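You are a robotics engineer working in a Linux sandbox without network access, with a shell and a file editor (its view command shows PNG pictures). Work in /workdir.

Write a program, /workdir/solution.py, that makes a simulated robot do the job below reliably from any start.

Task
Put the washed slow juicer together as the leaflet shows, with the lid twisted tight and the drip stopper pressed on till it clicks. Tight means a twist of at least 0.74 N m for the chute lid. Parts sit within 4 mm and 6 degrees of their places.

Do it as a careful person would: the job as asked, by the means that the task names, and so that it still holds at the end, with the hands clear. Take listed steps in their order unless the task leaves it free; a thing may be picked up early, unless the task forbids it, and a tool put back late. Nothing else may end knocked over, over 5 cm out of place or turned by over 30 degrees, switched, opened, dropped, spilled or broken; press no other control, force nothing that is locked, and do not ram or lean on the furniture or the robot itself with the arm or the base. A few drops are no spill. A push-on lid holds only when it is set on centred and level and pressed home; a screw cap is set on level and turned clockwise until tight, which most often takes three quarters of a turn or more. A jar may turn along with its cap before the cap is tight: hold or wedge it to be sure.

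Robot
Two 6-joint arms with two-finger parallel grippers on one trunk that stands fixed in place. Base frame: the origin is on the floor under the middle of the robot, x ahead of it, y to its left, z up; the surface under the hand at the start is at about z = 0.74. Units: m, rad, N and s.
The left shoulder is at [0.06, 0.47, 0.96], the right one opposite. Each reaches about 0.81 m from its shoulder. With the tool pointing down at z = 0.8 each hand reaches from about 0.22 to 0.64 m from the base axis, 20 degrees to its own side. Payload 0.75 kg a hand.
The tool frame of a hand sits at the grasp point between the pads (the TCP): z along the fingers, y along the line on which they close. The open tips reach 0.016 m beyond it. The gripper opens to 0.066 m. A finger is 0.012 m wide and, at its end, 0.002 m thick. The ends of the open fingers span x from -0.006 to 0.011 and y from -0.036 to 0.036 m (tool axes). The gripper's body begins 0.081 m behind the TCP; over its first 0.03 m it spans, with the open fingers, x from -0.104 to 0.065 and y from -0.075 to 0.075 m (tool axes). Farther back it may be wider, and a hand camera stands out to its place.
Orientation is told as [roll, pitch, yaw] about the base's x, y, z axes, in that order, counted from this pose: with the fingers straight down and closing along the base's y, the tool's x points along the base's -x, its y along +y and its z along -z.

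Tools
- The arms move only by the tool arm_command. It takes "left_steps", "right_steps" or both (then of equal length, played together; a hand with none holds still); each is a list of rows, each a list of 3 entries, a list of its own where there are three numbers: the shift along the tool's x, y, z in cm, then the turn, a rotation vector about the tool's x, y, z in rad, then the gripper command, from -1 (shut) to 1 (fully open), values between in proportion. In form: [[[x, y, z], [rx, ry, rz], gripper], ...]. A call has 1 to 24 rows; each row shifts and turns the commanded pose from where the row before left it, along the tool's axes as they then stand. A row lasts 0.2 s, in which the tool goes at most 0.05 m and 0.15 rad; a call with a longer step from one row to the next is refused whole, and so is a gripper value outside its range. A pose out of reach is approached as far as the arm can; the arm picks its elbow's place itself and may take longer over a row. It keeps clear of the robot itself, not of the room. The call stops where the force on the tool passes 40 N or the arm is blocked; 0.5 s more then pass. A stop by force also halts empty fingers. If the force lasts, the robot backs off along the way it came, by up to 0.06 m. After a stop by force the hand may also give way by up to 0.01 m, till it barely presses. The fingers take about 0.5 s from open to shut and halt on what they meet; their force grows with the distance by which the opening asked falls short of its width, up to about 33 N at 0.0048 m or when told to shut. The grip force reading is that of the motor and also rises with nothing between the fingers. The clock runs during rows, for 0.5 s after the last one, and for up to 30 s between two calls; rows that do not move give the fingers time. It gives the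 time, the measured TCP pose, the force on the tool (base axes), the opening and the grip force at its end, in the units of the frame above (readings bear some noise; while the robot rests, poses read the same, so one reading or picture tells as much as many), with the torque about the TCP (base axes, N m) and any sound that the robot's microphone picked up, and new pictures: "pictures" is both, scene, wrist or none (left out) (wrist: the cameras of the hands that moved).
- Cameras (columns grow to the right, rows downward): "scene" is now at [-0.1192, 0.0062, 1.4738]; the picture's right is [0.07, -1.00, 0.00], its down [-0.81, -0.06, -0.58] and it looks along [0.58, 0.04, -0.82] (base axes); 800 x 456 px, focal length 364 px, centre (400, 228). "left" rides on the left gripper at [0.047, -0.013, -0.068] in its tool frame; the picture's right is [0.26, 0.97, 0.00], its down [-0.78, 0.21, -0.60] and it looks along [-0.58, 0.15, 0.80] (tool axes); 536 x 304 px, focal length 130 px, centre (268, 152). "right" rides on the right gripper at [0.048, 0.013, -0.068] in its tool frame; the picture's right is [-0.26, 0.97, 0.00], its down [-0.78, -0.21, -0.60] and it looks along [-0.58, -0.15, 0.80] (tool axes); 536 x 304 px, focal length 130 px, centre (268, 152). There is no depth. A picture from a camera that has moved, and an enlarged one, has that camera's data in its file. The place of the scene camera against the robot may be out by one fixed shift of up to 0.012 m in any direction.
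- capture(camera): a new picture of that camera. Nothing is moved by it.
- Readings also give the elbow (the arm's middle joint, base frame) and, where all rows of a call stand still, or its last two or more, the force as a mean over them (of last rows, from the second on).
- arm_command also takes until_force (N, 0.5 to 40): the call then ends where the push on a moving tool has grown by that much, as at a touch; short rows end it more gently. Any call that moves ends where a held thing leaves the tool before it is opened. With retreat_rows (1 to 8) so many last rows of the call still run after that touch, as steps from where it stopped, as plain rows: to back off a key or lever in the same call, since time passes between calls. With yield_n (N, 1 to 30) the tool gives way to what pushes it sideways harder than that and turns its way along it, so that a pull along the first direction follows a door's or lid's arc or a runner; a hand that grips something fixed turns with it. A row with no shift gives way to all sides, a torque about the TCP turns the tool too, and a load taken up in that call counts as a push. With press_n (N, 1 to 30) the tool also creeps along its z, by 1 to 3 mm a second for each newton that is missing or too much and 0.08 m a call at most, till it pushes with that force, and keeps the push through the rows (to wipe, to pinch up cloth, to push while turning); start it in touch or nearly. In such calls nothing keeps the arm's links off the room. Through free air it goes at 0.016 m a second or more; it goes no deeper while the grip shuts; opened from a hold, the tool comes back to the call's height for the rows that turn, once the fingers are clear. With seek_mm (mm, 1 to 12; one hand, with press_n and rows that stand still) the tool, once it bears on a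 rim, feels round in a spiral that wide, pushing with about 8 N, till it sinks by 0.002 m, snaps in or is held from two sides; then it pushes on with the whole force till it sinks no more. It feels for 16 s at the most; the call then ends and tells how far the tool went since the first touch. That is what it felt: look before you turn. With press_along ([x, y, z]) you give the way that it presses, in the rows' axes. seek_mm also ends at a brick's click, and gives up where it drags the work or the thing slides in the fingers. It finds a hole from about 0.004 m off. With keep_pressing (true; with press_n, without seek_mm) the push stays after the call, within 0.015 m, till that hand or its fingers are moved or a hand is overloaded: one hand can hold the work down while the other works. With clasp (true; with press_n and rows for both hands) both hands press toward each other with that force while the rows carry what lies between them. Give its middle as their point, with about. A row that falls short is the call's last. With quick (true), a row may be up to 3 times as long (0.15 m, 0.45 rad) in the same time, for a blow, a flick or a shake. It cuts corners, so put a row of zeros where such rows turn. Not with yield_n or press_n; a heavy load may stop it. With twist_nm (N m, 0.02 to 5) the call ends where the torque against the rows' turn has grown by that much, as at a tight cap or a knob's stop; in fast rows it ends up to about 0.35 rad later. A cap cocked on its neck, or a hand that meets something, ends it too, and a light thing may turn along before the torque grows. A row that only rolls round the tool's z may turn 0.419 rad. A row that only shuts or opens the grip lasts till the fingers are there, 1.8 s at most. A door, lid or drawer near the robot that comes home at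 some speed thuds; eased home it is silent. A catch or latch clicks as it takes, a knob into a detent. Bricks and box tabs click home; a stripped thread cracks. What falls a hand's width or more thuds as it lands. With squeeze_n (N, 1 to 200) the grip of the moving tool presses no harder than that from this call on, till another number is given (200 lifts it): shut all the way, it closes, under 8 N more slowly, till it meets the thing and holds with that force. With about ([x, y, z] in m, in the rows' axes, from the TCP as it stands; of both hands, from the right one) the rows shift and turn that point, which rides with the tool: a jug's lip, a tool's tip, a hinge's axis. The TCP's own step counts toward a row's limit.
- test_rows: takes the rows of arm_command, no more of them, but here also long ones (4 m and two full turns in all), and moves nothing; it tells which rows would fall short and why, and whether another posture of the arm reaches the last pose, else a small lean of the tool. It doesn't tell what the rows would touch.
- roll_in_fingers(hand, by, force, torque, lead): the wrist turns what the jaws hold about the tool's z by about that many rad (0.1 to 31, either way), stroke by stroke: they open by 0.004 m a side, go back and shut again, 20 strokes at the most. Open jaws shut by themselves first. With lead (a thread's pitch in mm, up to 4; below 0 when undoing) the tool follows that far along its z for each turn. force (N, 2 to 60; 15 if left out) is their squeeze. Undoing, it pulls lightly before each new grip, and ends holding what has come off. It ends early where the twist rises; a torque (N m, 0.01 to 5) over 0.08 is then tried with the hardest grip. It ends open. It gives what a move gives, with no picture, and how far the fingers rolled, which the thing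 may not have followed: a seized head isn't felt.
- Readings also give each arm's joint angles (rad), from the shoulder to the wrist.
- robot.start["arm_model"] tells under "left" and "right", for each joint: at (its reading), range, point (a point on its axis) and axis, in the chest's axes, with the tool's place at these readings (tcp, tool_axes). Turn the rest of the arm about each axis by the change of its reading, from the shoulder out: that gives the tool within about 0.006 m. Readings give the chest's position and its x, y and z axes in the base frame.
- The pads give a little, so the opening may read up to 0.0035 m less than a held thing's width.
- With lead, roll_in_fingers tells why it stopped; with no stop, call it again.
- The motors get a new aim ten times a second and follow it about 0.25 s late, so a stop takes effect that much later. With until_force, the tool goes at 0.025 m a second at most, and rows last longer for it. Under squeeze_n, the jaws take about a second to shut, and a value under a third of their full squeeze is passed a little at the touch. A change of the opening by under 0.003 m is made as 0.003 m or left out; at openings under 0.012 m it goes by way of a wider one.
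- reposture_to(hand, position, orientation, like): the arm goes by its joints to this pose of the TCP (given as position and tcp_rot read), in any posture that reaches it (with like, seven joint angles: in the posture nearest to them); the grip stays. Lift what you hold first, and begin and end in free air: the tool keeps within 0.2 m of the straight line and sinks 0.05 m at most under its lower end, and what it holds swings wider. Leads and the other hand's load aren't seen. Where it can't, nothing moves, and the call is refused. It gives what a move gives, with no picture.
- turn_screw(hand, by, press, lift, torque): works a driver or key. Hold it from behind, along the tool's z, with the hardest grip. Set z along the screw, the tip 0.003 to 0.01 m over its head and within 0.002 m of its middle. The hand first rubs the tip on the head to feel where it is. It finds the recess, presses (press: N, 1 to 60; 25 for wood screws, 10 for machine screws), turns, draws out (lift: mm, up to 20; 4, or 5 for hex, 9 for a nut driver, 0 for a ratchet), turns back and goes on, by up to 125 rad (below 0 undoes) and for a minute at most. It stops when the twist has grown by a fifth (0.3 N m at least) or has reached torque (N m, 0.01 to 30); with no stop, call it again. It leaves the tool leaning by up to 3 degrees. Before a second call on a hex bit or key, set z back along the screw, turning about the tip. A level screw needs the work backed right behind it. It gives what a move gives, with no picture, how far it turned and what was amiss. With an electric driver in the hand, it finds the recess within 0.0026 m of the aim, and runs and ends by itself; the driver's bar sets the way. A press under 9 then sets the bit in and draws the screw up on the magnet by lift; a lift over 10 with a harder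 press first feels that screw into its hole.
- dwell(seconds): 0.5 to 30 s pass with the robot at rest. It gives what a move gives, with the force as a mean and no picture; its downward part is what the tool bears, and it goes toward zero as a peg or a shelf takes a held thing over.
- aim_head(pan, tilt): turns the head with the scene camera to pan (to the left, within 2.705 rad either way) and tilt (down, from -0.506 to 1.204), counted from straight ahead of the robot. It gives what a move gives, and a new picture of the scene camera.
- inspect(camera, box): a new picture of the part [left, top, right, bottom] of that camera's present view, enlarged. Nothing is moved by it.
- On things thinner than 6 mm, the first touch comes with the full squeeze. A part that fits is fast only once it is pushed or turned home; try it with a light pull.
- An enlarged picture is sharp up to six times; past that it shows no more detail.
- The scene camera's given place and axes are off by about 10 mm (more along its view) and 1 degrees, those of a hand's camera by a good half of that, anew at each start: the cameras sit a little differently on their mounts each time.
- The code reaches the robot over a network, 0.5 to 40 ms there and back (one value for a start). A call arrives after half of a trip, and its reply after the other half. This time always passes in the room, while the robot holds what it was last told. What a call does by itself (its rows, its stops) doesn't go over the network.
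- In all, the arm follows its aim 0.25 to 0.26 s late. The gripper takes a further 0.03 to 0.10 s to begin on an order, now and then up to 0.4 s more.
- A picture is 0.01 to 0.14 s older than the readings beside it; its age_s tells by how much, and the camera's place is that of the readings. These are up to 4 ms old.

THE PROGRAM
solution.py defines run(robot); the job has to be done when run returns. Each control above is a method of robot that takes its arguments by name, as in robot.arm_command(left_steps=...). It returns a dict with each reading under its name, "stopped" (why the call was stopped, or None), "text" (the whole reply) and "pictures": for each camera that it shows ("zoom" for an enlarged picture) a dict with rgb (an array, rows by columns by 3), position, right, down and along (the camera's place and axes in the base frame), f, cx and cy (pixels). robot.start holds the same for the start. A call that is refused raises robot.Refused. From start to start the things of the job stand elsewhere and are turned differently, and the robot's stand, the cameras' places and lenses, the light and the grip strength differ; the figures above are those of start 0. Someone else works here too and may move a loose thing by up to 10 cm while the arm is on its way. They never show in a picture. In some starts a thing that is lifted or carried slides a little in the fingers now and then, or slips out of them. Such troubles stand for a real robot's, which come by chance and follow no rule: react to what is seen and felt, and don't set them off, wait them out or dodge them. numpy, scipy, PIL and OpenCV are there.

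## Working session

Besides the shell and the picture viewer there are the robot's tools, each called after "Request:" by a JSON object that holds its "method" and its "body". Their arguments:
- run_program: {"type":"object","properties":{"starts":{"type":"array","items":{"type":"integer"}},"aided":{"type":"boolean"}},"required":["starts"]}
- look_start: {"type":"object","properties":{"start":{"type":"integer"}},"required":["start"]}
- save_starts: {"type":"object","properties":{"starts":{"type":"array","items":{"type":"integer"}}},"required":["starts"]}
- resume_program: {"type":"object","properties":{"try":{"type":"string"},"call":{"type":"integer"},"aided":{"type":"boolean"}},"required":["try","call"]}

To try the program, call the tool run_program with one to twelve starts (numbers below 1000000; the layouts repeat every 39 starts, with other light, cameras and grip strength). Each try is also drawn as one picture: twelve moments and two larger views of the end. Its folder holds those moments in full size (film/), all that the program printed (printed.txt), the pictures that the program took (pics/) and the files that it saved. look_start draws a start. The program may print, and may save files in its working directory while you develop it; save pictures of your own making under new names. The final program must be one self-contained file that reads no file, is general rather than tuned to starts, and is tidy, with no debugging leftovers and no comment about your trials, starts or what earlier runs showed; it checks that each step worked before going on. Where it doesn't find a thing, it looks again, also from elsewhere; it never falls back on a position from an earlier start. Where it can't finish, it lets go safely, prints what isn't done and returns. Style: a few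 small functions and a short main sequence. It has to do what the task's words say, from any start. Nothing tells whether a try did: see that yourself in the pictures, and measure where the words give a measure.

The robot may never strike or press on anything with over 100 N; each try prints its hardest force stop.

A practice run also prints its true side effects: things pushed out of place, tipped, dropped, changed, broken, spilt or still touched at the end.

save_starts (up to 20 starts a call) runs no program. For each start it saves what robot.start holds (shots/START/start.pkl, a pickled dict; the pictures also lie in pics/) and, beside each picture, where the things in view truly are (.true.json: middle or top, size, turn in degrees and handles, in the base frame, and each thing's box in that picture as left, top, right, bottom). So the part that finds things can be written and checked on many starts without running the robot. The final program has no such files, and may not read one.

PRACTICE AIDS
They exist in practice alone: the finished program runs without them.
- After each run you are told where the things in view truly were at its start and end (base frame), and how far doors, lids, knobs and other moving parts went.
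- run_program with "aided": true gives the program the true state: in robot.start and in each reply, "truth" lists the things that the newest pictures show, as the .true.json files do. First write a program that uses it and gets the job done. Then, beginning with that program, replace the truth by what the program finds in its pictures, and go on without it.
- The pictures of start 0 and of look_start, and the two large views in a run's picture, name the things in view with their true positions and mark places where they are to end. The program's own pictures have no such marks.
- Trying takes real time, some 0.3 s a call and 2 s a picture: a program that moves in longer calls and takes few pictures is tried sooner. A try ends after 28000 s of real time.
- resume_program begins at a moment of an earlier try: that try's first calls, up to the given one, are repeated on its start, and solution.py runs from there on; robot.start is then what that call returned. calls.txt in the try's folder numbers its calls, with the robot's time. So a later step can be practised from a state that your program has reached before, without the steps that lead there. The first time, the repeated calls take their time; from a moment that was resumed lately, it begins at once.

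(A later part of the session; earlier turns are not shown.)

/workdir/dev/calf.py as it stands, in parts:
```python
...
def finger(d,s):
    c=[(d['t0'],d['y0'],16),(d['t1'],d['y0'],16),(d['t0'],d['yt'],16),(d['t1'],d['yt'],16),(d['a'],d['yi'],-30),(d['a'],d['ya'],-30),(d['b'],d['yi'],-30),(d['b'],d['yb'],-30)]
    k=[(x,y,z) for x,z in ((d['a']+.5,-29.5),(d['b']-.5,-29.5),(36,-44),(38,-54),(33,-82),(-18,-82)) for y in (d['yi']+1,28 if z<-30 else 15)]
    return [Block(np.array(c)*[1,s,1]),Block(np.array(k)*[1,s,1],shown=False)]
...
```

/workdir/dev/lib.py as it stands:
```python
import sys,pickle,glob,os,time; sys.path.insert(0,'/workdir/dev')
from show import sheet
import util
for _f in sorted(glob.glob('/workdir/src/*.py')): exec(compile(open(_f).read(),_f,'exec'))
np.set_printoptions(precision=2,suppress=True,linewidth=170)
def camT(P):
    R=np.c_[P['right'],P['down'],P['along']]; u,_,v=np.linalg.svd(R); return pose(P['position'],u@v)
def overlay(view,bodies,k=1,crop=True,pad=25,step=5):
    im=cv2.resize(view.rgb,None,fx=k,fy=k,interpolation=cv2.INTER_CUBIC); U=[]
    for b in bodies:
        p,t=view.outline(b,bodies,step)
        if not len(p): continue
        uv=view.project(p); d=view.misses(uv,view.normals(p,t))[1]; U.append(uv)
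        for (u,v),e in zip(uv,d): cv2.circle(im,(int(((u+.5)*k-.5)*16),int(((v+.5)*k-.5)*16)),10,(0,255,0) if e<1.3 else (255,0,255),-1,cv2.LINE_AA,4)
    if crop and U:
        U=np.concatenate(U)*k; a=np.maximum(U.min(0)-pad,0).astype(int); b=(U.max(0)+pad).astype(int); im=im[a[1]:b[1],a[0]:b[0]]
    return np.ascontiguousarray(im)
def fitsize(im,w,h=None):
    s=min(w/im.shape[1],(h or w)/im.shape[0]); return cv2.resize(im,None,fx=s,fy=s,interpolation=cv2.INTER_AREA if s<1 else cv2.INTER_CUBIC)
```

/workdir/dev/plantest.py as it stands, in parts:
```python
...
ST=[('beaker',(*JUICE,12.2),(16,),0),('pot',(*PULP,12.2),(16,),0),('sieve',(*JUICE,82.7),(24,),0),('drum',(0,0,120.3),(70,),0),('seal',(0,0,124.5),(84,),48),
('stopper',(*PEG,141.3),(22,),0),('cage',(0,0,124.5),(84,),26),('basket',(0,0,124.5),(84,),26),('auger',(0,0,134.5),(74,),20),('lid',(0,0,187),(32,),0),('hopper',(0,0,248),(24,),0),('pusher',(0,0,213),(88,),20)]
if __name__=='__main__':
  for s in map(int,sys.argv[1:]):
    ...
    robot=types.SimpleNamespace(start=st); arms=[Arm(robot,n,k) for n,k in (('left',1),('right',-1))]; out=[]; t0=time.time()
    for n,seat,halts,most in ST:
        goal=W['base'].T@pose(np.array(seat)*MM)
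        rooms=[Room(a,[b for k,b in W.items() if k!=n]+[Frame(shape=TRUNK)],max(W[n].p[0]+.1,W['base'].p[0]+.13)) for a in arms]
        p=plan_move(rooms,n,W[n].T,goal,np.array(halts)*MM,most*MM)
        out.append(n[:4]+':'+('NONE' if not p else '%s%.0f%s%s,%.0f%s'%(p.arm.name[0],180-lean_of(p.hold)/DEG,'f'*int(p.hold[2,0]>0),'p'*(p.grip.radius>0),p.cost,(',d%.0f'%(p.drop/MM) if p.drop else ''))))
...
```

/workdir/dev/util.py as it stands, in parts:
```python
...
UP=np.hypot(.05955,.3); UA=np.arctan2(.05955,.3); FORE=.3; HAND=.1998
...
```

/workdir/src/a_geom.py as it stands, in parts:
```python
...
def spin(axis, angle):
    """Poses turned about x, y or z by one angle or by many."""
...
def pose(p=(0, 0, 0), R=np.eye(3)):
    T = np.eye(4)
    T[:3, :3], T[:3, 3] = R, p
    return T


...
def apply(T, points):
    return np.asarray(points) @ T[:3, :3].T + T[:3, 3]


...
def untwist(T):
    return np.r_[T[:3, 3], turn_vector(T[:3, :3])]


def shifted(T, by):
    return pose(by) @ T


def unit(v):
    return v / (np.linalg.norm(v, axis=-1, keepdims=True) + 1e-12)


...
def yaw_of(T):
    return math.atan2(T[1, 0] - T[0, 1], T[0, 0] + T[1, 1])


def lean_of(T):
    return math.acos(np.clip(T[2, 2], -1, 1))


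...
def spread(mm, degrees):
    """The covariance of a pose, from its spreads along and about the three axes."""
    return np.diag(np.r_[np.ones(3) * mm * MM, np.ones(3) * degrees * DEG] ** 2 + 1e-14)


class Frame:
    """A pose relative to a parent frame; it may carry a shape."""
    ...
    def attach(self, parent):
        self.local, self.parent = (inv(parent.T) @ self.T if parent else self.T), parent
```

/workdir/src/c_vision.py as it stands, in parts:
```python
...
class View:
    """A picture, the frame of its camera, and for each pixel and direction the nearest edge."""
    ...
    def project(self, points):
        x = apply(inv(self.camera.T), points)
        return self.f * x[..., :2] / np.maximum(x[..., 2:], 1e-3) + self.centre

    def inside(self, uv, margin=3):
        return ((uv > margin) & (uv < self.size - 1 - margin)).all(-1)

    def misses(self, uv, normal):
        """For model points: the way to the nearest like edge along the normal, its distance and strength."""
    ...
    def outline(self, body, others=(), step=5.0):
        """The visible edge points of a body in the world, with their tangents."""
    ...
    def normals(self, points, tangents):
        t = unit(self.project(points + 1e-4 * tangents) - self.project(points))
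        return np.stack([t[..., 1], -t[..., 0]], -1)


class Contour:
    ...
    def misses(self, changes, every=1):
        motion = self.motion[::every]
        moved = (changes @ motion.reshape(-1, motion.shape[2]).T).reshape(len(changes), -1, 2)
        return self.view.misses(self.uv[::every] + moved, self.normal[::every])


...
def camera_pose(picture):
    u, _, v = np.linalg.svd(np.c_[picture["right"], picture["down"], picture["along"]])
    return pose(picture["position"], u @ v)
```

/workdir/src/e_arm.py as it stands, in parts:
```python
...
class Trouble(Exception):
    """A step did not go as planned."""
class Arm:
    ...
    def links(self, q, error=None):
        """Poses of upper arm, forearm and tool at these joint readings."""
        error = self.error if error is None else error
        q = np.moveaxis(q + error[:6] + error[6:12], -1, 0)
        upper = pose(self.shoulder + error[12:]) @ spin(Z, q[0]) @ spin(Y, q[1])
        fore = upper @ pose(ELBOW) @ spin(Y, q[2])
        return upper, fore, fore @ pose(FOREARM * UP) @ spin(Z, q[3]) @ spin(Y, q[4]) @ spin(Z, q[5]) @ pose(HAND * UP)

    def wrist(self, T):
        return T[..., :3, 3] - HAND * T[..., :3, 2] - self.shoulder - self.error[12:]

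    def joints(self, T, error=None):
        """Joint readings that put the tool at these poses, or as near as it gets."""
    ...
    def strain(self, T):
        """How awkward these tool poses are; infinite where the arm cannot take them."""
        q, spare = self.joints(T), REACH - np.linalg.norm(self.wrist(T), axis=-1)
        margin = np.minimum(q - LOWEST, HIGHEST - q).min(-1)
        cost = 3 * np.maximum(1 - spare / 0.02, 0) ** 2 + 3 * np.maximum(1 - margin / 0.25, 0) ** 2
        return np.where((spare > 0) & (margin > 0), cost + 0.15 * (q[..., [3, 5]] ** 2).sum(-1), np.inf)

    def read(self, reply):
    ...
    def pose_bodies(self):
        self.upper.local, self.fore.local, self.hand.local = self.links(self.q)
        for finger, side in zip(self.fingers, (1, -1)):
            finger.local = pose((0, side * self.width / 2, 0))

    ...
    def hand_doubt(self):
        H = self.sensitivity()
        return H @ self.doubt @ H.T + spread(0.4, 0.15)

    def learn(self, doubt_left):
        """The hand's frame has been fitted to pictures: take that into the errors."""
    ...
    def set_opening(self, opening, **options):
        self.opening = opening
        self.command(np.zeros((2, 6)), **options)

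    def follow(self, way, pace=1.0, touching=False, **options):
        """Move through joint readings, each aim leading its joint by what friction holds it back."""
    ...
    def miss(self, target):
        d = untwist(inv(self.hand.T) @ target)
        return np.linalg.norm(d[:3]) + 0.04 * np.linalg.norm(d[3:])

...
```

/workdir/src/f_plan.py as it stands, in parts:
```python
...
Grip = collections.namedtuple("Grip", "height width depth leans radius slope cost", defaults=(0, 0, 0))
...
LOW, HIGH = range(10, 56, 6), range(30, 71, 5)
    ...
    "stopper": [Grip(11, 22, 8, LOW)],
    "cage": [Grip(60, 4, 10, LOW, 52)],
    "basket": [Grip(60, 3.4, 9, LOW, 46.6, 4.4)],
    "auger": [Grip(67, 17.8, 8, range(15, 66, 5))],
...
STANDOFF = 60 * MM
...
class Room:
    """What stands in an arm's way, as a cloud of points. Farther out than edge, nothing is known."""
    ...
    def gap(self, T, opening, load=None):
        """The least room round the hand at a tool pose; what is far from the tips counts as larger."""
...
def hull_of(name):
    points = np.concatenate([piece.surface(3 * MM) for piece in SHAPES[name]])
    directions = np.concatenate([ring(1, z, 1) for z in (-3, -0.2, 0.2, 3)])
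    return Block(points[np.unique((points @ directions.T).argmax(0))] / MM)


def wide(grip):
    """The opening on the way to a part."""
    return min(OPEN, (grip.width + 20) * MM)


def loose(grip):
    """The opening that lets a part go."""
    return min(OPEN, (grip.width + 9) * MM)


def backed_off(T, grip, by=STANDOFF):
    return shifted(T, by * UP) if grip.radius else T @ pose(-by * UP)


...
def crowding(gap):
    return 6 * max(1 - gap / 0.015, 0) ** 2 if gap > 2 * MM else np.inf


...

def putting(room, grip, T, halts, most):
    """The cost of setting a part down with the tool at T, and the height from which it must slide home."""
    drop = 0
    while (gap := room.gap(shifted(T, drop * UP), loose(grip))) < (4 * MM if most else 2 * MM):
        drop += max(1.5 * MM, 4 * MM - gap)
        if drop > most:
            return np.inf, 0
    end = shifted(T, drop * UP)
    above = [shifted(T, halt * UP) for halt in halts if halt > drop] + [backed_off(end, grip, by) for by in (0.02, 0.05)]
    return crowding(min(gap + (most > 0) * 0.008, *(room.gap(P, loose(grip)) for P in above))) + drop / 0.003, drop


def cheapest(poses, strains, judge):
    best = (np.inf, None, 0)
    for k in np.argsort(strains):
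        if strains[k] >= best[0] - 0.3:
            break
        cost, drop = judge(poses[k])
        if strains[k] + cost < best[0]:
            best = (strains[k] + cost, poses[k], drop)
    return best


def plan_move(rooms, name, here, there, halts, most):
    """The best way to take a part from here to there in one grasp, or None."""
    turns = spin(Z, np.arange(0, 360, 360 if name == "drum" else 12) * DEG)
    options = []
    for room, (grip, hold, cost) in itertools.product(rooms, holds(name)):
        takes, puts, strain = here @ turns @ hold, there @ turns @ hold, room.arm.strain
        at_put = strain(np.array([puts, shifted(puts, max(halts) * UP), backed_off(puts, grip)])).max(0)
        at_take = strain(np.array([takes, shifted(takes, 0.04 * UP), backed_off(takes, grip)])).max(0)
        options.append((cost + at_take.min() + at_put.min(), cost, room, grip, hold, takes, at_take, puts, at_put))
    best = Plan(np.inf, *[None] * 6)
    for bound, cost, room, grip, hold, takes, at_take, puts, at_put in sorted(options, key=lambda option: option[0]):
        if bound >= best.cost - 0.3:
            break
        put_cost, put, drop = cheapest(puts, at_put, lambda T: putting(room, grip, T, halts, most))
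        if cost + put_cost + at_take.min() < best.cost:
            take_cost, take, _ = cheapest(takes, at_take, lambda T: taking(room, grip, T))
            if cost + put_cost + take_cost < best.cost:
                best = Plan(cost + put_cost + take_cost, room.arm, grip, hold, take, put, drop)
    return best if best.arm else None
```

```bash
cd /workdir; python3 - <<'E'
import pickle,numpy as np
np.set_printoptions(precision=4,suppress=True)
L=pickle.load(open('runs/006_start0/log.pkl','rb'))
for l in L[:4]+L[17:21]: print(l['cam'],l['tag'],l['f'],l['cx'],l['cy'],np.array(l['position']),np.array(l['along']),l['rgb'].shape,[k for k in l if k not in('rgb','r','truth')])
E
sed -n 1,12p runs/006_start0/calls.txt; tail -3 runs/006_start0/calls.txt; head -c 1500 runs/003_start0/printed.txt
```

```text
scene all 363.8 400.0 228.0 [-0.1146  0.0001  1.4788] [ 0.6213  0.0006 -0.7836] (456, 800, 3) ['position', 'right', 'down', 'along', 'f', 'cx', 'cy', 'age_s', 'cam', 'tag']
scene juicer motor base 1273.2 409.3 304.8 [-0.1146  0.0001  1.4788] [ 0.6213  0.0006 -0.7835] (456, 800, 3) ['position', 'right', 'down', 'along', 'f', 'cx', 'cy', 'age_s', 'cam', 'tag']
scene juice beaker 2182.9 -564.5 -10.8 [-0.1146  0.0001  1.4788] [ 0.6213  0.0006 -0.7835] (456, 800, 3) ['position', 'right', 'down', 'along', 'f', 'cx', 'cy', 'age_s', 'cam', 'tag']
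scene pulp pot 2182.9 -278.9 188.4 [-0.1146  0.0001  1.4788] [ 0.6213  0.0006 -0.7835] (456, 800, 3) ['position', 'right', 'down', 'along', 'f', 'cx', 'cy', 'age_s', 'cam', 'tag']
left juicer motor base 260.1 253.2 304.0 [0.3425 0.0389 0.9919] [ 0.9246 -0.1793 -0.3361] (304, 536, 3) ['position', 'right', 'down', 'along', 'f', 'cx', 'cy', 'age_s', 'cam', 'tag']
left juicer motor base 130.1 268.0 152.0 [0.4227 0.1293 0.9865] [ 0.3463 -0.8747 -0.339 ] (304, 536, 3) ['position', 'right', 'down', 'along', 'f', 'cx', 'cy', 'age_s', 'cam', 'tag']
left juicer motor base 260.1 249.4 304.0 [0.4227 0.1293 0.9865] [ 0.3463 -0.8747 -0.339 ] (304, 536, 3) ['position', 'right', 'down', 'along', 'f', 'cx', 'cy', 'age_s', 'cam', 'tag']
left juicer drum 130.1 268.0 152.0 [0.435  0.2516 0.927 ] [ 0.6487 -0.1885 -0.7373] (304, 536, 3) ['position', 'right', 'down', 'along', 'f', 'cx', 'cy', 'age_s', 'cam', 'tag']
1 3.3 s arm_command
2 5.8 s arm_command
3 6.9 s aim_head
4 6.9 s capture
5 7.0 s inspect
6 7.0 s inspect
7 7.0 s inspect
8 7.1 s inspect
9 7.1 s inspect
10 7.2 s inspect
11 7.2 s inspect
12 7.3 s inspect
253 206.5 s arm_command
254 206.5 s inspect
255 210.6 s arm_command
time: 3.2
left_position: [0.2464, 0.5496, 1.094]
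left_tcp_rot: [-0.024, 0.007, 0.005]
left_contact_force: [-2.6, -2.1, -3.9]
left_moment: [-0.04, 0.12, 0.1]
left_grip_width: 0.066
left_grip_force: 0.1
left_joint angles: [-0.422, -0.497, 0.0, 1.929, 0.019, 1.728, -0.415]
left_elbow: [-0.0229, 0.433, 1.2519]
right_position: [0.3147, -0.1621, 1.0843]
right_tcp_rot: [-0.016, 0.012, 0.002]
right_contact_force: [2.0, 2.3, 1.4]
right_moment: [-0.07, 0.07, -0.03]
right_grip_width: 0.066
right_grip_force: 0.0
right_joint angles: [0.88, 0.157, 0.0, 1.29, 0.002, 1.716, 0.876]
right_elbow: [0.128, -0.3882, 1.247]
left joints allow a turn about the tool's z of: [2.618, -3.491]
chest position: [0.0, -0.0001, 0.96]
chest axes: [[1.0, 0.0, 0.0], [0.0, 1.0, 0.0], [0.0, 0.0, 1.0]]
head pan, tilt: [0.07, 0.956]
['stopped', 'text', 'time', 'left_position', 'left_tcp_rot', 'left_contact_force', 'left_moment', 'left_grip_width', 'left_grip_force', 'left_joint angles', 'left_elbow', 'right_position', 'right_tcp_rot', 'right_contact_force', 'right_moment', 'right_grip_width', 'right_grip_force', 'right_joint angles', 'right_elbow', "left joints allow a turn about the tool's z of", 'chest position', 'chest axes', 'head pan, tilt', 'truth', 'pictures']
time: 5.7
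left_position: [0.247, 0.5496, 1.0949]
left_tcp_rot: [-0.024, 0.003, 0.003]
left_contact_force: [-4.1, -2.6, -3.3]
left_moment: [0.02, 0.1, 0.11]
left_grip_width: 0.066
left_grip_force: 0.1
left_joint angles: [-0.424, -0.497, 0.0, 1.927, 0.021
```

```bash
cd /workdir
python3 - <<'E'
s=open('src/f_plan.py').read()
s=s.replace('''    "cage": [Grip(60, 4, 10, LOW, 52)],
    "basket": [Grip(60, 3.4, 9, LOW, 46.6, 4.4)],''','''    "cage": [Grip(61.5, 4, 11, LOW, 52)],
    "basket": [Grip(62.5, 3.4, 11, LOW, 46.7, 4.4)],''')
s=s.replace("(grip.width + 9) * MM","(grip.width + 8) * MM")
a=s.index('def putting'); b=s.index('def cheapest')
s=s[:a]+'''def halted(T, halt):
    """The tool's pose at a halt: so far above its end, and so far back towards the wrist."""
    return T + np.pad((halt[0] * UP - halt[1] * unit(T[..., :3, 2] * [1, 1, 0]))[..., None] * MM,
                      [(0, 0)] * (T.ndim - 2) + [(0, 1), (3, 0)])


def putting(room, grip, T, place):
    """The cost of setting a part down with the tool at T, and the height from which it must slide home."""
    drop = 0
    while (gap := room.gap(shifted(T, drop * UP), loose(grip))) < 2.5 * MM:
        drop += max(MM, 2.5 * MM - gap)
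        if drop > place.slide * MM:
            return np.inf, 0
    end = shifted(T, drop * UP)
    above = [halted(T, halt) for halt in place.halts if halt[0] * MM > drop] + [backed_off(end, grip, 0.02)]
    gaps = [gap + (place.slide > 0) * 0.008] + [room.gap(P, loose(grip)) for P in above]
    return crowding(min(gaps)) + drop / 0.003, drop


'''+s[b:]
s=s.replace("def plan_move(rooms, name, here, there, halts, most):","def plan_move(rooms, name, here, there, place):")
s=s.replace("strain(np.array([puts, shifted(puts, max(halts) * UP), backed_off(puts, grip)])).max(0)","strain(np.array([backed_off(puts, grip), *(halted(puts, halt) for halt in place.halts)])).max(0)")
s=s.replace("putting(room, grip, T, halts, most)","putting(room, grip, T, place)")
s=s.replace('''PAD = 3''','''# A part's place is on another part, at a seat. On the way down the hand halts (height, step back) to look and
# correct. Where the fingers don't fit beside a part, it may slide the last bit home.
Place = collections.namedtuple("Place", "on seat halts slide", defaults=(0,))
PLACES = {
    "beaker": Place("base", (*JUICE, 12.2), [(30, 0), (11, 0)]),
    "pot": Place("base", (*PULP, 12.2), [(30, 0), (11, 0)]),
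    "sieve": Place("beaker", (0, 0, 70.5), [(35, 0), (19, 0)]),
    "drum": Place("base", (0, 0, 120.3), [(75, 0), (45, 0), (12, 0)]),
    "seal": Place("base", (0, 0, 124.5), [(88, 25), (56, 0), (39, 0)], 55),
    "stopper": Place("drum", (*PEG, 21), [(32, 0), (17, 0)]),
    "cage": Place("drum", (0, 0, 4.2), [(88, 0), (45, 0)], 28),
    "basket": Place("drum", (0, 0, 4.2), [(88, 0), (45, 0)], 28),
    "auger": Place("base", (0, 0, 134.5), [(78, 0), (30, 0)], 20),
    "lid": Place("drum", (0, 0, 66.7), [(36, 0), (17, 0)]),
    "hopper": Place("lid", (0, 0, 61), [(32, 0), (19, 0)]),
    "pusher": Place("hopper", (0, 0, -35), [(92, 22), (60, 0)], 20),
}
PAD = 3''')
open('src/f_plan.py','w').write(s)
s=open('dev/plantest.py').read()
a=s.index("ST=["); b=s.index("if __name__")
s=s[:a]+s[b:]
s=s.replace("for n,seat,halts,most in ST:","for n,pl in PLACES.items():").replace("W['base'].T@pose(np.array(seat)*MM)","W[pl.on].T@pose(np.array(pl.seat)*MM)").replace("np.array(halts)*MM,most*MM","pl")
open('dev/plantest.py','w').write(s)
E
export OMP_NUM_THREADS=1 OPENBLAS_NUM_THREADS=1; cd dev; (python3 plantest.py 0 1 4 9  > o1.txt &  python3 plantest.py 11 13 16 19 > o2.txt; wait); cat o1.txt o2.txt
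```

```text
0 beak:r28,2 pot:r10,0 siev:r22,5 drum:l22p,2 seal:l18,16,d34 stop:l10,4 cage:l28p,10,d22 bask:l22p,10,d20 auge:r35,2 lid:r35,2 hopp:r40p,4 push:l40,2 32s
1 beak:l40,2 pot:r16f,2 siev:r22,5 drum:l34p,3 seal:l30,18,d44 stop:l10,3 cage:l40p,12,d23 bask:l34fp,11,d20 auge:r30,1 lid:r30,1 hopp:r35p,4 push:r40,2 17s
4 beak:l40,3 pot:r16,1 siev:l10,4 drum:l34p,2 seal:l26,17,d41 stop:l10,4 cage:l34p,11,d24 bask:l34p,10,d20 auge:r60,5 lid:r60,4 hopp:r65p,7 push:r70,10,d11 19s
9 beak:l46,4 pot:r10,0 siev:l28,5 drum:l34p,3 seal:r30,17,d44 stop:l10,4 cage:l34p,11,d24 bask:l34p,10,d20 auge:r40,2 lid:r40,2 hopp:r50p,4 push:r50,3 22s
11 beak:r40,4 pot:r10,0 siev:l10,4 drum:l34p,6 seal:l38,25,d50 stop:l10f,7 cage:l34fp,12,d22 bask:r34p,10,d20 auge:r40,2 lid:r40,2 hopp:r45p,4 push:r50,4 30s
13 beak:r28,3 pot:r16f,2 siev:r22f,5 drum:l17p,1 seal:l14,14,d31 stop:l10,3 cage:l22p,10,d23 bask:l17p,9,d19 auge:r25,1 lid:r30,1 hopp:r30p,3 push:r35,2 33s
16 beak:r52,6 pot:r16,1 siev:r46,6 drum:l40p,4 seal:l38,20,d50 stop:l16,3 cage:l46p,12,d24 bask:l46p,11,d21 auge:r60,4 lid:r60,3 hopp:r65p,6 push:r65,8,d6 14s
19 beak:r52,6 pot:r10,1 siev:r40,6 drum:l46p,4 seal:l38,21,d50 stop:l16,3 cage:l46p,12,d24 bask:l46p,12,d21 auge:r60,4 lid:r55,3 hopp:r60p,5 push:r60,7,d2 13s
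```

```bash
cd /workdir
cat >> src/f_plan.py <<'E'


def raised(arm, q, by):
    """The same tool pose higher up, drawn in as far as the reach asks."""
    T = shifted(arm.links(q)[2], by * UP)
    wrist = arm.wrist(T)
    excess = np.linalg.norm(wrist[:2]) - math.sqrt(max(REACH ** 2 - wrist[2] ** 2, 0.01))
    return arm.joints(shifted(T, -max(excess, 0) * unit(wrist * [1, 1, 0]))).clip(LOWEST, HIGHEST) if by else q


def plan_way(room, goal):
    """Joint readings that lead the hand, and what it holds, clear of everything to a goal."""
    arm = room.arm
    ends = arm.links(np.array([arm.q, goal]))[2]
    opening = max(arm.width, 0 if arm.held else arm.opening)
    at_ends = np.array([room.gap(T, opening, arm.held) for T in ends])

    @functools.cache
    def clear(a, b):
        for T in RANDOM.permutation(arm.links(np.linspace(a, b, 3 + int(np.abs(np.subtract(a, b)).sum() / 0.1)))[2]):
            needed = min(0.018, *(at_ends - 1.5 * MM + 0.1 * np.linalg.norm((ends - T)[:, :3, 3], axis=1)))
            if room.gap(T, opening, arm.held) < needed:
                return False
        return True

    heights = sorted(itertools.product((0, 0.03, 0.07, 0.12, 0.2, 0.3), repeat=2), key=sum)
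    vias = [[raised(arm, arm.q, a), raised(arm, goal, b)] for a, b in heights]
    vias += [[a, (raised(arm, (a + b) / 2, 0.1) + RANDOM.normal(0, 0.4, 6)).clip(LOWEST, HIGHEST), b] for a, b in vias * 3]
    for via in vias:
        way = list(dict.fromkeys(tuple(q) for q in (arm.q, *via, goal)))
        if all(clear(a, b) for a, b in zip(way, way[1:])):
            return np.array(way[1:] or [goal])
    raise Trouble(f"the {arm.name} arm finds no free way")
E
cat > src/g_eyes.py <<'E'
# ---------------------------------------------------------------- looking

SEEN = 0.55  # the share of its edges that shows a part to be there


def bounds(part):
    return apply(part.T, hull_of(part.name).corners)


def loosely(part, mm, degrees):
    """A covariance for a part's pose. Only the drum and the base have a heading that matters."""
    heading = degrees[2] if part.name in ("drum", "base") else 0
    return spread(np.array(mm), np.array([*degrees[:2], heading]))


class Scene:
    """The robot, its cameras, and what is known about the parts."""

    def __init__(self, robot):
        self.robot = robot
        self.arms = [Arm(robot, "left", 1), Arm(robot, "right", -1)]
        self.trunk = Frame(shape=TRUNK)
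        self.head = Frame()
        self.lenses = dict(robot.start["pictures"])
        self.parts = {}

    def bodies(self):
        return [self.trunk, *self.parts.values(), *(body for arm in self.arms for body in arm.bodies)]

    def room(self, arm, *left_out):
        others = [body for body in self.bodies() if body not in (*arm.bodies, arm.held, *left_out)]
        far = [part.p[0] for part in left_out] + [self.parts["base"].p[0] + 0.03] * ("base" in self.parts)
        return Room(arm, others, max(far, default=0.6) + 0.11)

    def view(self, arm, points=None, most=6):
        """A picture of the head camera, or of an arm's, enlarged to take in these points."""
        name, camera = (arm.name, arm.camera) if arm else ("scene", self.head)
        lens = self.lenses[name]
        size = np.array(lens["rgb"].shape[1::-1])
        low, high = np.zeros(2), size
        if points is not None:
            x = apply(inv(camera.T), points)
            uv = (lens["f"] * x[:, :2] / np.maximum(x[:, 2:], 0.01) + size / 2).clip(0, size)
            half = size / 2 * np.clip((np.ptp(uv, axis=0) / size).max() * 1.1 + 0.04, 1 / most, 1)
            middle = ((uv.min(0) + uv.max(0)) / 2).clip(half, size - half)
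            low, high = middle - half, middle + half
        reply = self.robot.inspect(camera=name, box=[*low.tolist(), *high.tolist()])
        return View(reply["pictures"]["zoom"], camera, [b for b in self.bodies() if not arm or b not in arm.bodies[:3]])

    def near(self, view, point, radius):
        return [part for part in self.parts.values()
                if np.linalg.norm((part.p - point)[:2]) < radius and view.inside(view.project(bounds(part))).any()]

    def look(self, arm, free, focus=None):
        """Fit the hand's pose and these parts' poses to new pictures. Says whether the parts were seen."""
        tips = apply(arm.hand.T, np.array(box((0,), (-1, 1), (0, 1))) * [0, arm.width / 2, 0.016])
        points = np.concatenate([tips, *map(bounds, free), np.zeros((0, 3)) if focus is None else focus])
        wrist, head = self.view(arm, points if free else None, 3), self.view(None, points)
        sights = [(wrist, self.near(wrist, arm.hand.p, 0.2 if free else 0.45)),
                  (head, self.near(head, arm.hand.p, 0.15) * bool(free) + arm.fingers)]
        before = {frame: frame.local for frame in free}
        shares, doubt = fit(sights, {arm.hand: arm.hand_doubt(), **free})
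        if all(shares[part] > SEEN for part in free) and max(shares.values(), default=0) > SEEN:
            arm.learn(doubt[:6, :6])
            return True
        for frame, local in before.items():
            frame.local = local
        arm.pose_bodies()
        return False

    def see(self, part, doubt):
        """Fit one part to a close picture of the head camera."""
        view = self.view(None, bounds(part))
        return fit([(view, [part])], {part: doubt})[0][part]

    def calibrate_head(self):
        """The parts stand upright on the table: that tells how the head camera truly sits."""
        views = {part: self.view(None, bounds(part)) for part in self.parts.values()}
        for part, view in views.items():
            fit([(view, [part])], {part: loosely(part, (5, 5, 0), (0, 0, 5))})
        free = {part: loosely(part, (15, 15, 0), (0, 0, 3)) for part in views}
        for _ in range(2):
            fit([(view, [part]) for part, view in views.items()], {self.head: spread(8, 0.7), **free}, search=False)

    def calibrate_mount(self, arm):
        """The fingers tell how the camera truly sits on the hand."""
        corners = np.concatenate([apply(finger.T, finger.shape[0].corners) for finger in arm.fingers])
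        view = self.view(arm, corners[np.argsort(corners @ -arm.hand.T[:3, 2])[:8]], 2)
        return min(fit([(view, arm.fingers)], {arm.camera: spread(5, 0.5)})[0][finger] for finger in arm.fingers)

    def travel(self, arm, target, *left_out):
        room = self.room(arm)
        room.edge = max(room.edge, target[0, 3] + 0.11, arm.hand.p[0] + 0.11)
        arm.follow(plan_way(room, arm.joints(target)))

    def parking(self, arm):
        return pose((0.27, 0.56 * arm.side, 1.1)) @ spin(Z, 0.4 * arm.side) @ DOWN

    def park(self, arm):
        if arm.miss(self.parking(arm)) > 0.04:
            self.travel(arm, self.parking(arm))
E
cat > src/h_work.py <<'E'
# ---------------------------------------------------------------- moving one part

SQUEEZE = {"seal": 6}


def seat_of(scene, name):
    place = PLACES[name]
    under = scene.parts[place.on].T
    return pose(apply(under, np.array(place.seat) * MM)) @ spin(Z, yaw_of(under))


def misfit(part, seat):
    """How far a part is from a seat: sideways, upward, and turned."""
    off = inv(seat) @ part.T
    turned = np.linalg.norm(untwist(off)[3:]) if part.name == "drum" else lean_of(off)
    return np.linalg.norm(off[:2, 3]), off[2, 3], turned


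def look_in_hand(scene, arm, mm, degrees, focus=None):
    part = arm.held
    if not (scene.look(arm, {part: loosely(part, [mm] * 3, [degrees] * 3)}, focus)
            or scene.look(arm, {part: loosely(part, [5] * 3, [10] * 3)}, focus)):
        raise Trouble(f"the {part.name} is not seen in the fingers")


def pick_up(scene, part, plan):
    arm, grip, hold = plan.arm, plan.grip, inv(part.T) @ plan.take
    arm.opening = wide(grip)
    scene.travel(arm, backed_off(plan.take, grip))
    for by in (STANDOFF, 0.015):
        arm.glide(backed_off(part.T @ hold, grip, by))
        if not scene.look(arm, {part: loosely(part, (2, 2, 0.3), (0, 0, 2))}):
            raise Trouble(f"the {part.name} is not where it was")
        arm.glide(backed_off(part.T @ hold, grip, by))
    arm.glide(part.T @ hold, within=1.2 * MM)
    arm.set_opening(0, squeeze_n=SQUEEZE.get(part.name, 200))
    if not max(grip.width - 6, 0.8) * MM < arm.width < (grip.width + 6) * MM:
        raise Trouble(f"the fingers missed the {part.name}")
    part.attach(arm.hand)
    arm.held = part
    arm.glide(shifted(arm.hand.T, 0.04 * UP))
    look_in_hand(scene, arm, 2, 4)


def aim(arm, seat, plan, halt):
    """The tool pose that holds the part upright at a halt over a seat."""
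    part = arm.held
    end = seat @ inv(part.local)
    if part.name != "drum":
        heading = [math.atan2(T[1, 1], T[0, 1]) for T in (plan.put, end)]
        end = seat @ spin(Z, heading[0] - heading[1]) @ inv(part.local)
    return halted(end, halt)


def line_up(scene, plan, seat, halt):
    """Bring the held part to a halt, and look and correct until it is right over its seat."""
    arm, focus = plan.arm, apply(seat, hull_of(plan.arm.held.name).corners)
    for _ in range(4):
        arm.glide(aim(arm, seat, plan, halt), within=1.2 * MM)
        look_in_hand(scene, arm, 0.7, 1.5, focus)
        if arm.miss(aim(arm, seat, plan, halt)) < (2 if halt[0] < 60 else 4) * MM:
            return


def let_go(arm, grip):
    part = arm.held
    part.attach(None)
    arm.held = None
    arm.set_opening(max(loose(grip), min(OPEN, arm.width + 8 * MM)))
    arm.glide(backed_off(arm.hand.T, grip, 0.02))
    arm.glide(backed_off(arm.hand.T, grip, 0.04))


def set_down(scene, part, plan, seat, place):
    arm = plan.arm
    halts = [halt for halt in place.halts if halt[0] * MM > plan.drop]
    scene.travel(arm, aim(arm, seat, plan, halts[0]))
    for halt in halts:
        line_up(scene, plan, seat, halt)
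    arm.glide(aim(arm, seat, plan, (plan.drop / MM, 0)), pace=0.2)
    look_in_hand(scene, arm, 1, 2)
    if part.name == "stopper":
        press_on(scene, arm)
    let_go(arm, plan.grip)
    part.local = shifted(part.T, -plan.drop * UP)
    scene.look(arm, {part: loosely(part, (2, 2, 3), (2, 2, 2))})


def move(scene, name):
    part, place, seat = scene.parts[name], PLACES[name], seat_of(scene, name)
    plan = plan_move([scene.room(arm, part) for arm in scene.arms], name, part.T, seat, place)
    if not plan:
        raise Trouble(f"no grasp takes the {name} to its place")
    for arm in scene.arms:
        if arm is not plan.arm:
            scene.park(arm)
    pick_up(scene, part, plan)
    set_down(scene, part, plan, seat, place)


def press_on(scene, arm):
    pass


def survey(scene):
    for arm in scene.arms:
        arm.follow([arm.joints(scene.parking(arm))])
    scene.lenses["scene"] = scene.robot.aim_head(pan=0, tilt=0.9)["pictures"]["scene"]
    scene.head.local = camera_pose(scene.lenses["scene"])
    find_all(scene)
    scene.calibrate_head()
    for arm in scene.arms:
        scene.travel(arm, pose((0.36, 0.3 * arm.side, 0.96)) @ spin(Z, -0.5 * arm.side) @ spin(Y, -0.35) @ DOWN)
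        scene.calibrate_mount(arm)
        scene.look(arm, {})
        scene.park(arm)
E
cat > dev/hooks.py <<'E'
# ---------------------------------------------------------------- development only
import os, pickle, sys, time, traceback
np.set_printoptions(precision=1, suppress=True, linewidth=200)
NAMES={'juicer motor base':'base','juice beaker':'beaker','pulp pot':'pot','froth sieve':'sieve','juicer drum':'drum','shaft seal':'seal','wiper cage':'cage','strainer basket':'basket','juicer auger':'auger','fruit hopper':'hopper','fruit pusher':'pusher','drip stopper':'stopper','chute lid':'lid'}
OFF=dict(drum=(-.002,.0112,0),base=(0,.023,0))
class Traced:
    def __init__(s,robot):
        s.robot=robot; s.start=robot.start; s.Refused=robot.Refused; s.n=0; s.truth={}; s.t=0; s.note(robot.start); s.f=open('log.txt','w'); s.raw=open('raw.txt','w')
    def note(s,r):
        s.t=r.get('time',s.t)
        for t in r.get('truth',[]):
            if t['name'] in NAMES: s.truth[NAMES[t['name']]]=t
    def __getattr__(s,k):
        def call(**a):
            r=getattr(s.robot,k)(**a); s.n+=1; s.note(r); s.last=r
            print(s.n,k,{x:(y if 'steps' not in x else len(y)) for x,y in a.items()},'\n',r['text'],file=s.raw,flush=True)
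            extra=[l for l in r['text'].split('\n') if not l.startswith(('time','left','right','chest','head pan'))]
            if k!='inspect' and extra: log('   !',k,' | '.join(extra)[:300])
            return r
        return call
def log(*a): print('%d %.0fs'%(TR.n,TR.t),*a,file=TR.f,flush=True)
def tr(name):
    t=TR.truth.get(name); return t and '%s z%s t%s y%s'%(np.array(t['centre'][:2])*1e3,(np.array(t['foot_top_z'])-.74)*1e3,t['tilt'],t['yaw'])
def est(p):
    c=bounds(p); return '%s %s z%.1f t%.1f y%.0f'%(p.name,(c.min(0)+c.max(0))[:2]*500 if p.name in OFF else apply(p.T,(0,0,hull_of(p.name).middle[2]))[:2]*1e3,(p.p[2]-.74)*1e3,lean_of(p.T)/DEG,yaw_of(p.T)/DEG)
def overlay(view,bodies):
    im=view.rgb.copy()
    for b in bodies:
        p,t=view.outline(b,bodies,7)
        if not len(p): continue
        uv=view.project(p); d=view.misses(uv,view.normals(p,t))[1]
        for (u,v),e in zip(uv,d): cv2.circle(im,(int(u*16),int(v*16)),14,(0,255,0) if e<1.3 else (255,0,255),-1,cv2.LINE_AA,4)
    return im
_fit=fit
def fit(sights,free,search=True):
    before={f:f.local for f in free}; t0=time.process_time(); shares,doubt=_fit(sights,free,search)
    if len(sights)<=3 and not QUIET:
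        log('  fit',' '.join('%s:%.2f'%(b.name[:4] or 'f',v) for b,v in shares.items()),'|',' '.join('%s %s'%(f.name or 'hand',untwist(inv(before[f])@f.local)/([MM]*3+[DEG]*3)) for f in free),'%.1fs'%(time.process_time()-t0))
        ims=[overlay(v,b) for v,b in sights]; H=max(i.shape[0] for i in ims)
        im=np.hstack([cv2.resize(i,(i.shape[1]*H//i.shape[0],H)) for i in ims]); cv2.imwrite('fit%03d.jpg'%TR.n,im[...,::-1],[1,88])
        for f in free:
            if f.name and TR.truth: log('     ',est(f),'| true',tr(f.name))
    return shares,doubt
QUIET=False
_glide=Arm.glide
def glide(self,target,within=None,**k):
    n=TR.n; _glide(self,target,within,**k); d=target[:3,3]-self.hand.p
    log('  glide',self.name[0],'calls',TR.n-n,'miss',d*1e3,'%.1fdeg'%(np.linalg.norm(untwist(inv(self.hand.T)@target)[3:])/DEG),'F',np.array(self.reply[self.name+'_contact_force']),'w%.1f'%(self.width*1e3))
Arm.glide=glide
_plan=plan_move
def plan_move(rooms,name,*a):
    t0=time.process_time(); p=_plan(rooms,name,*a)
    log('PLAN',name,p and '%s lean %.0f flip %d pinch %d cost %.1f drop %.0f'%(p.arm.name,180-lean_of(p.hold)/DEG,p.hold[2,0]>0,p.grip.radius>0,p.cost,p.drop*1e3),'%.1fs'%(time.process_time()-t0)); return p
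def save_state(scene,tag):
    S=dict(n=TR.n,head=scene.head.local,lens={k:{a:b for a,b in v.items()} for k,v in scene.lenses.items()},truth=TR.truth,parts={k:p.T for k,p in scene.parts.items()},
      arms=[{k:getattr(a,k) for k in('error','doubt','lead','opening','q')}|dict(cam=a.camera.local) for a in scene.arms],extra={k:v for k,v in vars(scene).items() if k not in('robot','arms','trunk','head','lenses','parts')})
    pickle.dump(S,open('state_%s.pkl'%tag,'wb')); log('STATE',tag)
def load_state(robot,path):
    S=pickle.load(open(path,'rb')); robot.start=dict(robot.start,pictures=S['lens']); scene=Scene(robot); scene.head.local=S['head']; TR.truth={**S['truth'],**TR.truth}
    scene.parts={k:Frame(T,shape=SHAPES[k],name=k) for k,T in S['parts'].items()}; vars(scene).update(S['extra'])
    for a,d in zip(scene.arms,S['arms']):
        a.camera.local=d.pop('cam'); vars(a).update(d); a.pose_bodies()
    TR.n=S['n']; return scene
def true_pose(n):
    t=TR.truth[n]; return pose(np.r_[t['centre'][:2],.74])@spin(Z,t['yaw']*DEG)@pose(OFF.get(n,(0,0,0)))
E
cat > dev/main_aided.py <<'E'
def find_all(scene):
    for n in SHAPES:
        scene.parts[n]=Frame(true_pose(n),shape=SHAPES[n],name=n)
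        b=bounds(scene.parts[n])
    # the truth is in the true frame; shift it to where the nominal camera shows it
    global QUIET; QUIET=True
    v=scene.view(None); _fit([(v,list(scene.parts.values()))],{scene.head:spread(8,.7)})
def run(robot):
    global TR,QUIET
    TR=robot=Traced(robot)
    try:
        if RESUME: scene=load_state(robot,RESUME)
        else:
            scene=Scene(robot); ch=scene.calibrate_head
            def cal():
                global QUIET
                ch(); QUIET=False
                for p in scene.parts.values(): log(est(p),'| true',tr(p.name))
            scene.calibrate_head=cal; survey(scene); del scene.calibrate_head
        for name in TODO or PLACES:
            save_state(scene,name)
            for k in range(2):
                try: move(scene,name); break
                except Trouble as e:
                    log('TROUBLE',e); print(name,e)
                    if 'not where' not in str(e): return
                    scene.parts[name].local=true_pose(name)
            log('DONE',name,np.array(misfit(scene.parts[name],seat_of(scene,name)))/[MM,MM,DEG])
        save_state(scene,'end')
    except Exception:
        log(traceback.format_exc()); print(traceback.format_exc()[-600:])
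E
cat > dev/build.py <<'E'
import sys,glob
# build.py [main-file [resume-state [parts,...]]]
a=sys.argv[1:]
s='\n\n'.join(open(f).read().rstrip('\n')+'\n' for f in sorted(glob.glob('/workdir/src/*.py')))
if a:
    s+='\n\n'+open('/workdir/dev/hooks.py').read()+'\nRESUME=%r\nTODO=%r\n'%(a[1] if len(a)>1 and a[1]!='-' else None,a[2].split(',') if len(a)>2 else None)+open('/workdir/dev/%s.py'%a[0]).read()
open('/workdir/solution.py','w').write(s); compile(s,'s','exec')
E
python3 dev/build.py main_aided - beaker,pot,sieve,drum
```

```text
(no output)
```

Request:
{"method": "run_program", "body": {"starts": [0], "aided": true}}

```text
start 0: the program ran to its end; ended at 171 s after 149 calls; force stops 0; side effects: none; picture: runs/007_start0/film.png
truly, at the start (base frame, m): juicer motor base middle [0.466, 0.007, 0.831], turned -78.0 degrees; juice beaker middle [0.324, -0.361, 0.782], turned -112.0 degrees; pulp pot middle [0.418, -0.272, 0.782], turned -81.0 degrees; froth sieve middle [0.295, -0.214, 0.753], turned 96.0 degrees; juicer drum middle [0.489, 0.238, 0.78], turned -90.0 degrees; shaft seal middle [0.268, 0.168, 0.745], turned -39.0 degrees; wiper cage middle [0.455, 0.417, 0.773], turned -9.0 degrees; strainer basket middle [0.315, 0.44, 0.774], turned -11.0 degrees; juicer auger middle [0.591, -0.358, 0.778], turned 65.0 degrees; fruit hopper middle [0.454, -0.445, 0.763], turned -109.0 degrees; fruit pusher middle [0.286, 0.017, 0.786], turned 72.0 degrees; drip stopper middle [0.232, 0.099, 0.749], turned -14.0 degrees; chute lid middle [0.579, -0.225, 0.777], turned -93.0 degrees
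truly, at the end (base frame, m): juicer motor base middle [0.466, 0.007, 0.831], turned -78.0 degrees; juice beaker middle [0.389, 0.062, 0.794], turned 171.0 degrees; pulp pot middle [0.418, -0.073, 0.795], turned -53.0 degrees; froth sieve middle [0.389, 0.06, 0.836], turned 33.0 degrees; juicer drum middle [0.489, 0.238, 0.78], turned -90.0 degrees; shaft seal middle [0.268, 0.168, 0.745], turned -39.0 degrees; wiper cage middle [0.455, 0.417, 0.773], turned -9.0 degrees; strainer basket middle [0.315, 0.44, 0.774], turned -11.0 degrees; juicer auger middle [0.591, -0.358, 0.778], turned 65.0 degrees; fruit hopper middle [0.454, -0.445, 0.763], turned -109.0 degrees; fruit pusher middle [0.286, 0.017, 0.786], turned 72.0 degrees; drip stopper middle [0.232, 0.099, 0.749], turned -14.0 degrees; chute lid middle [0.579, -0.225, 0.777], turned -93.0 degrees; leaflet middle [0.733, 0.27, 0.873], turned -92.0 degrees
drum no grasp takes the drum to its place
```

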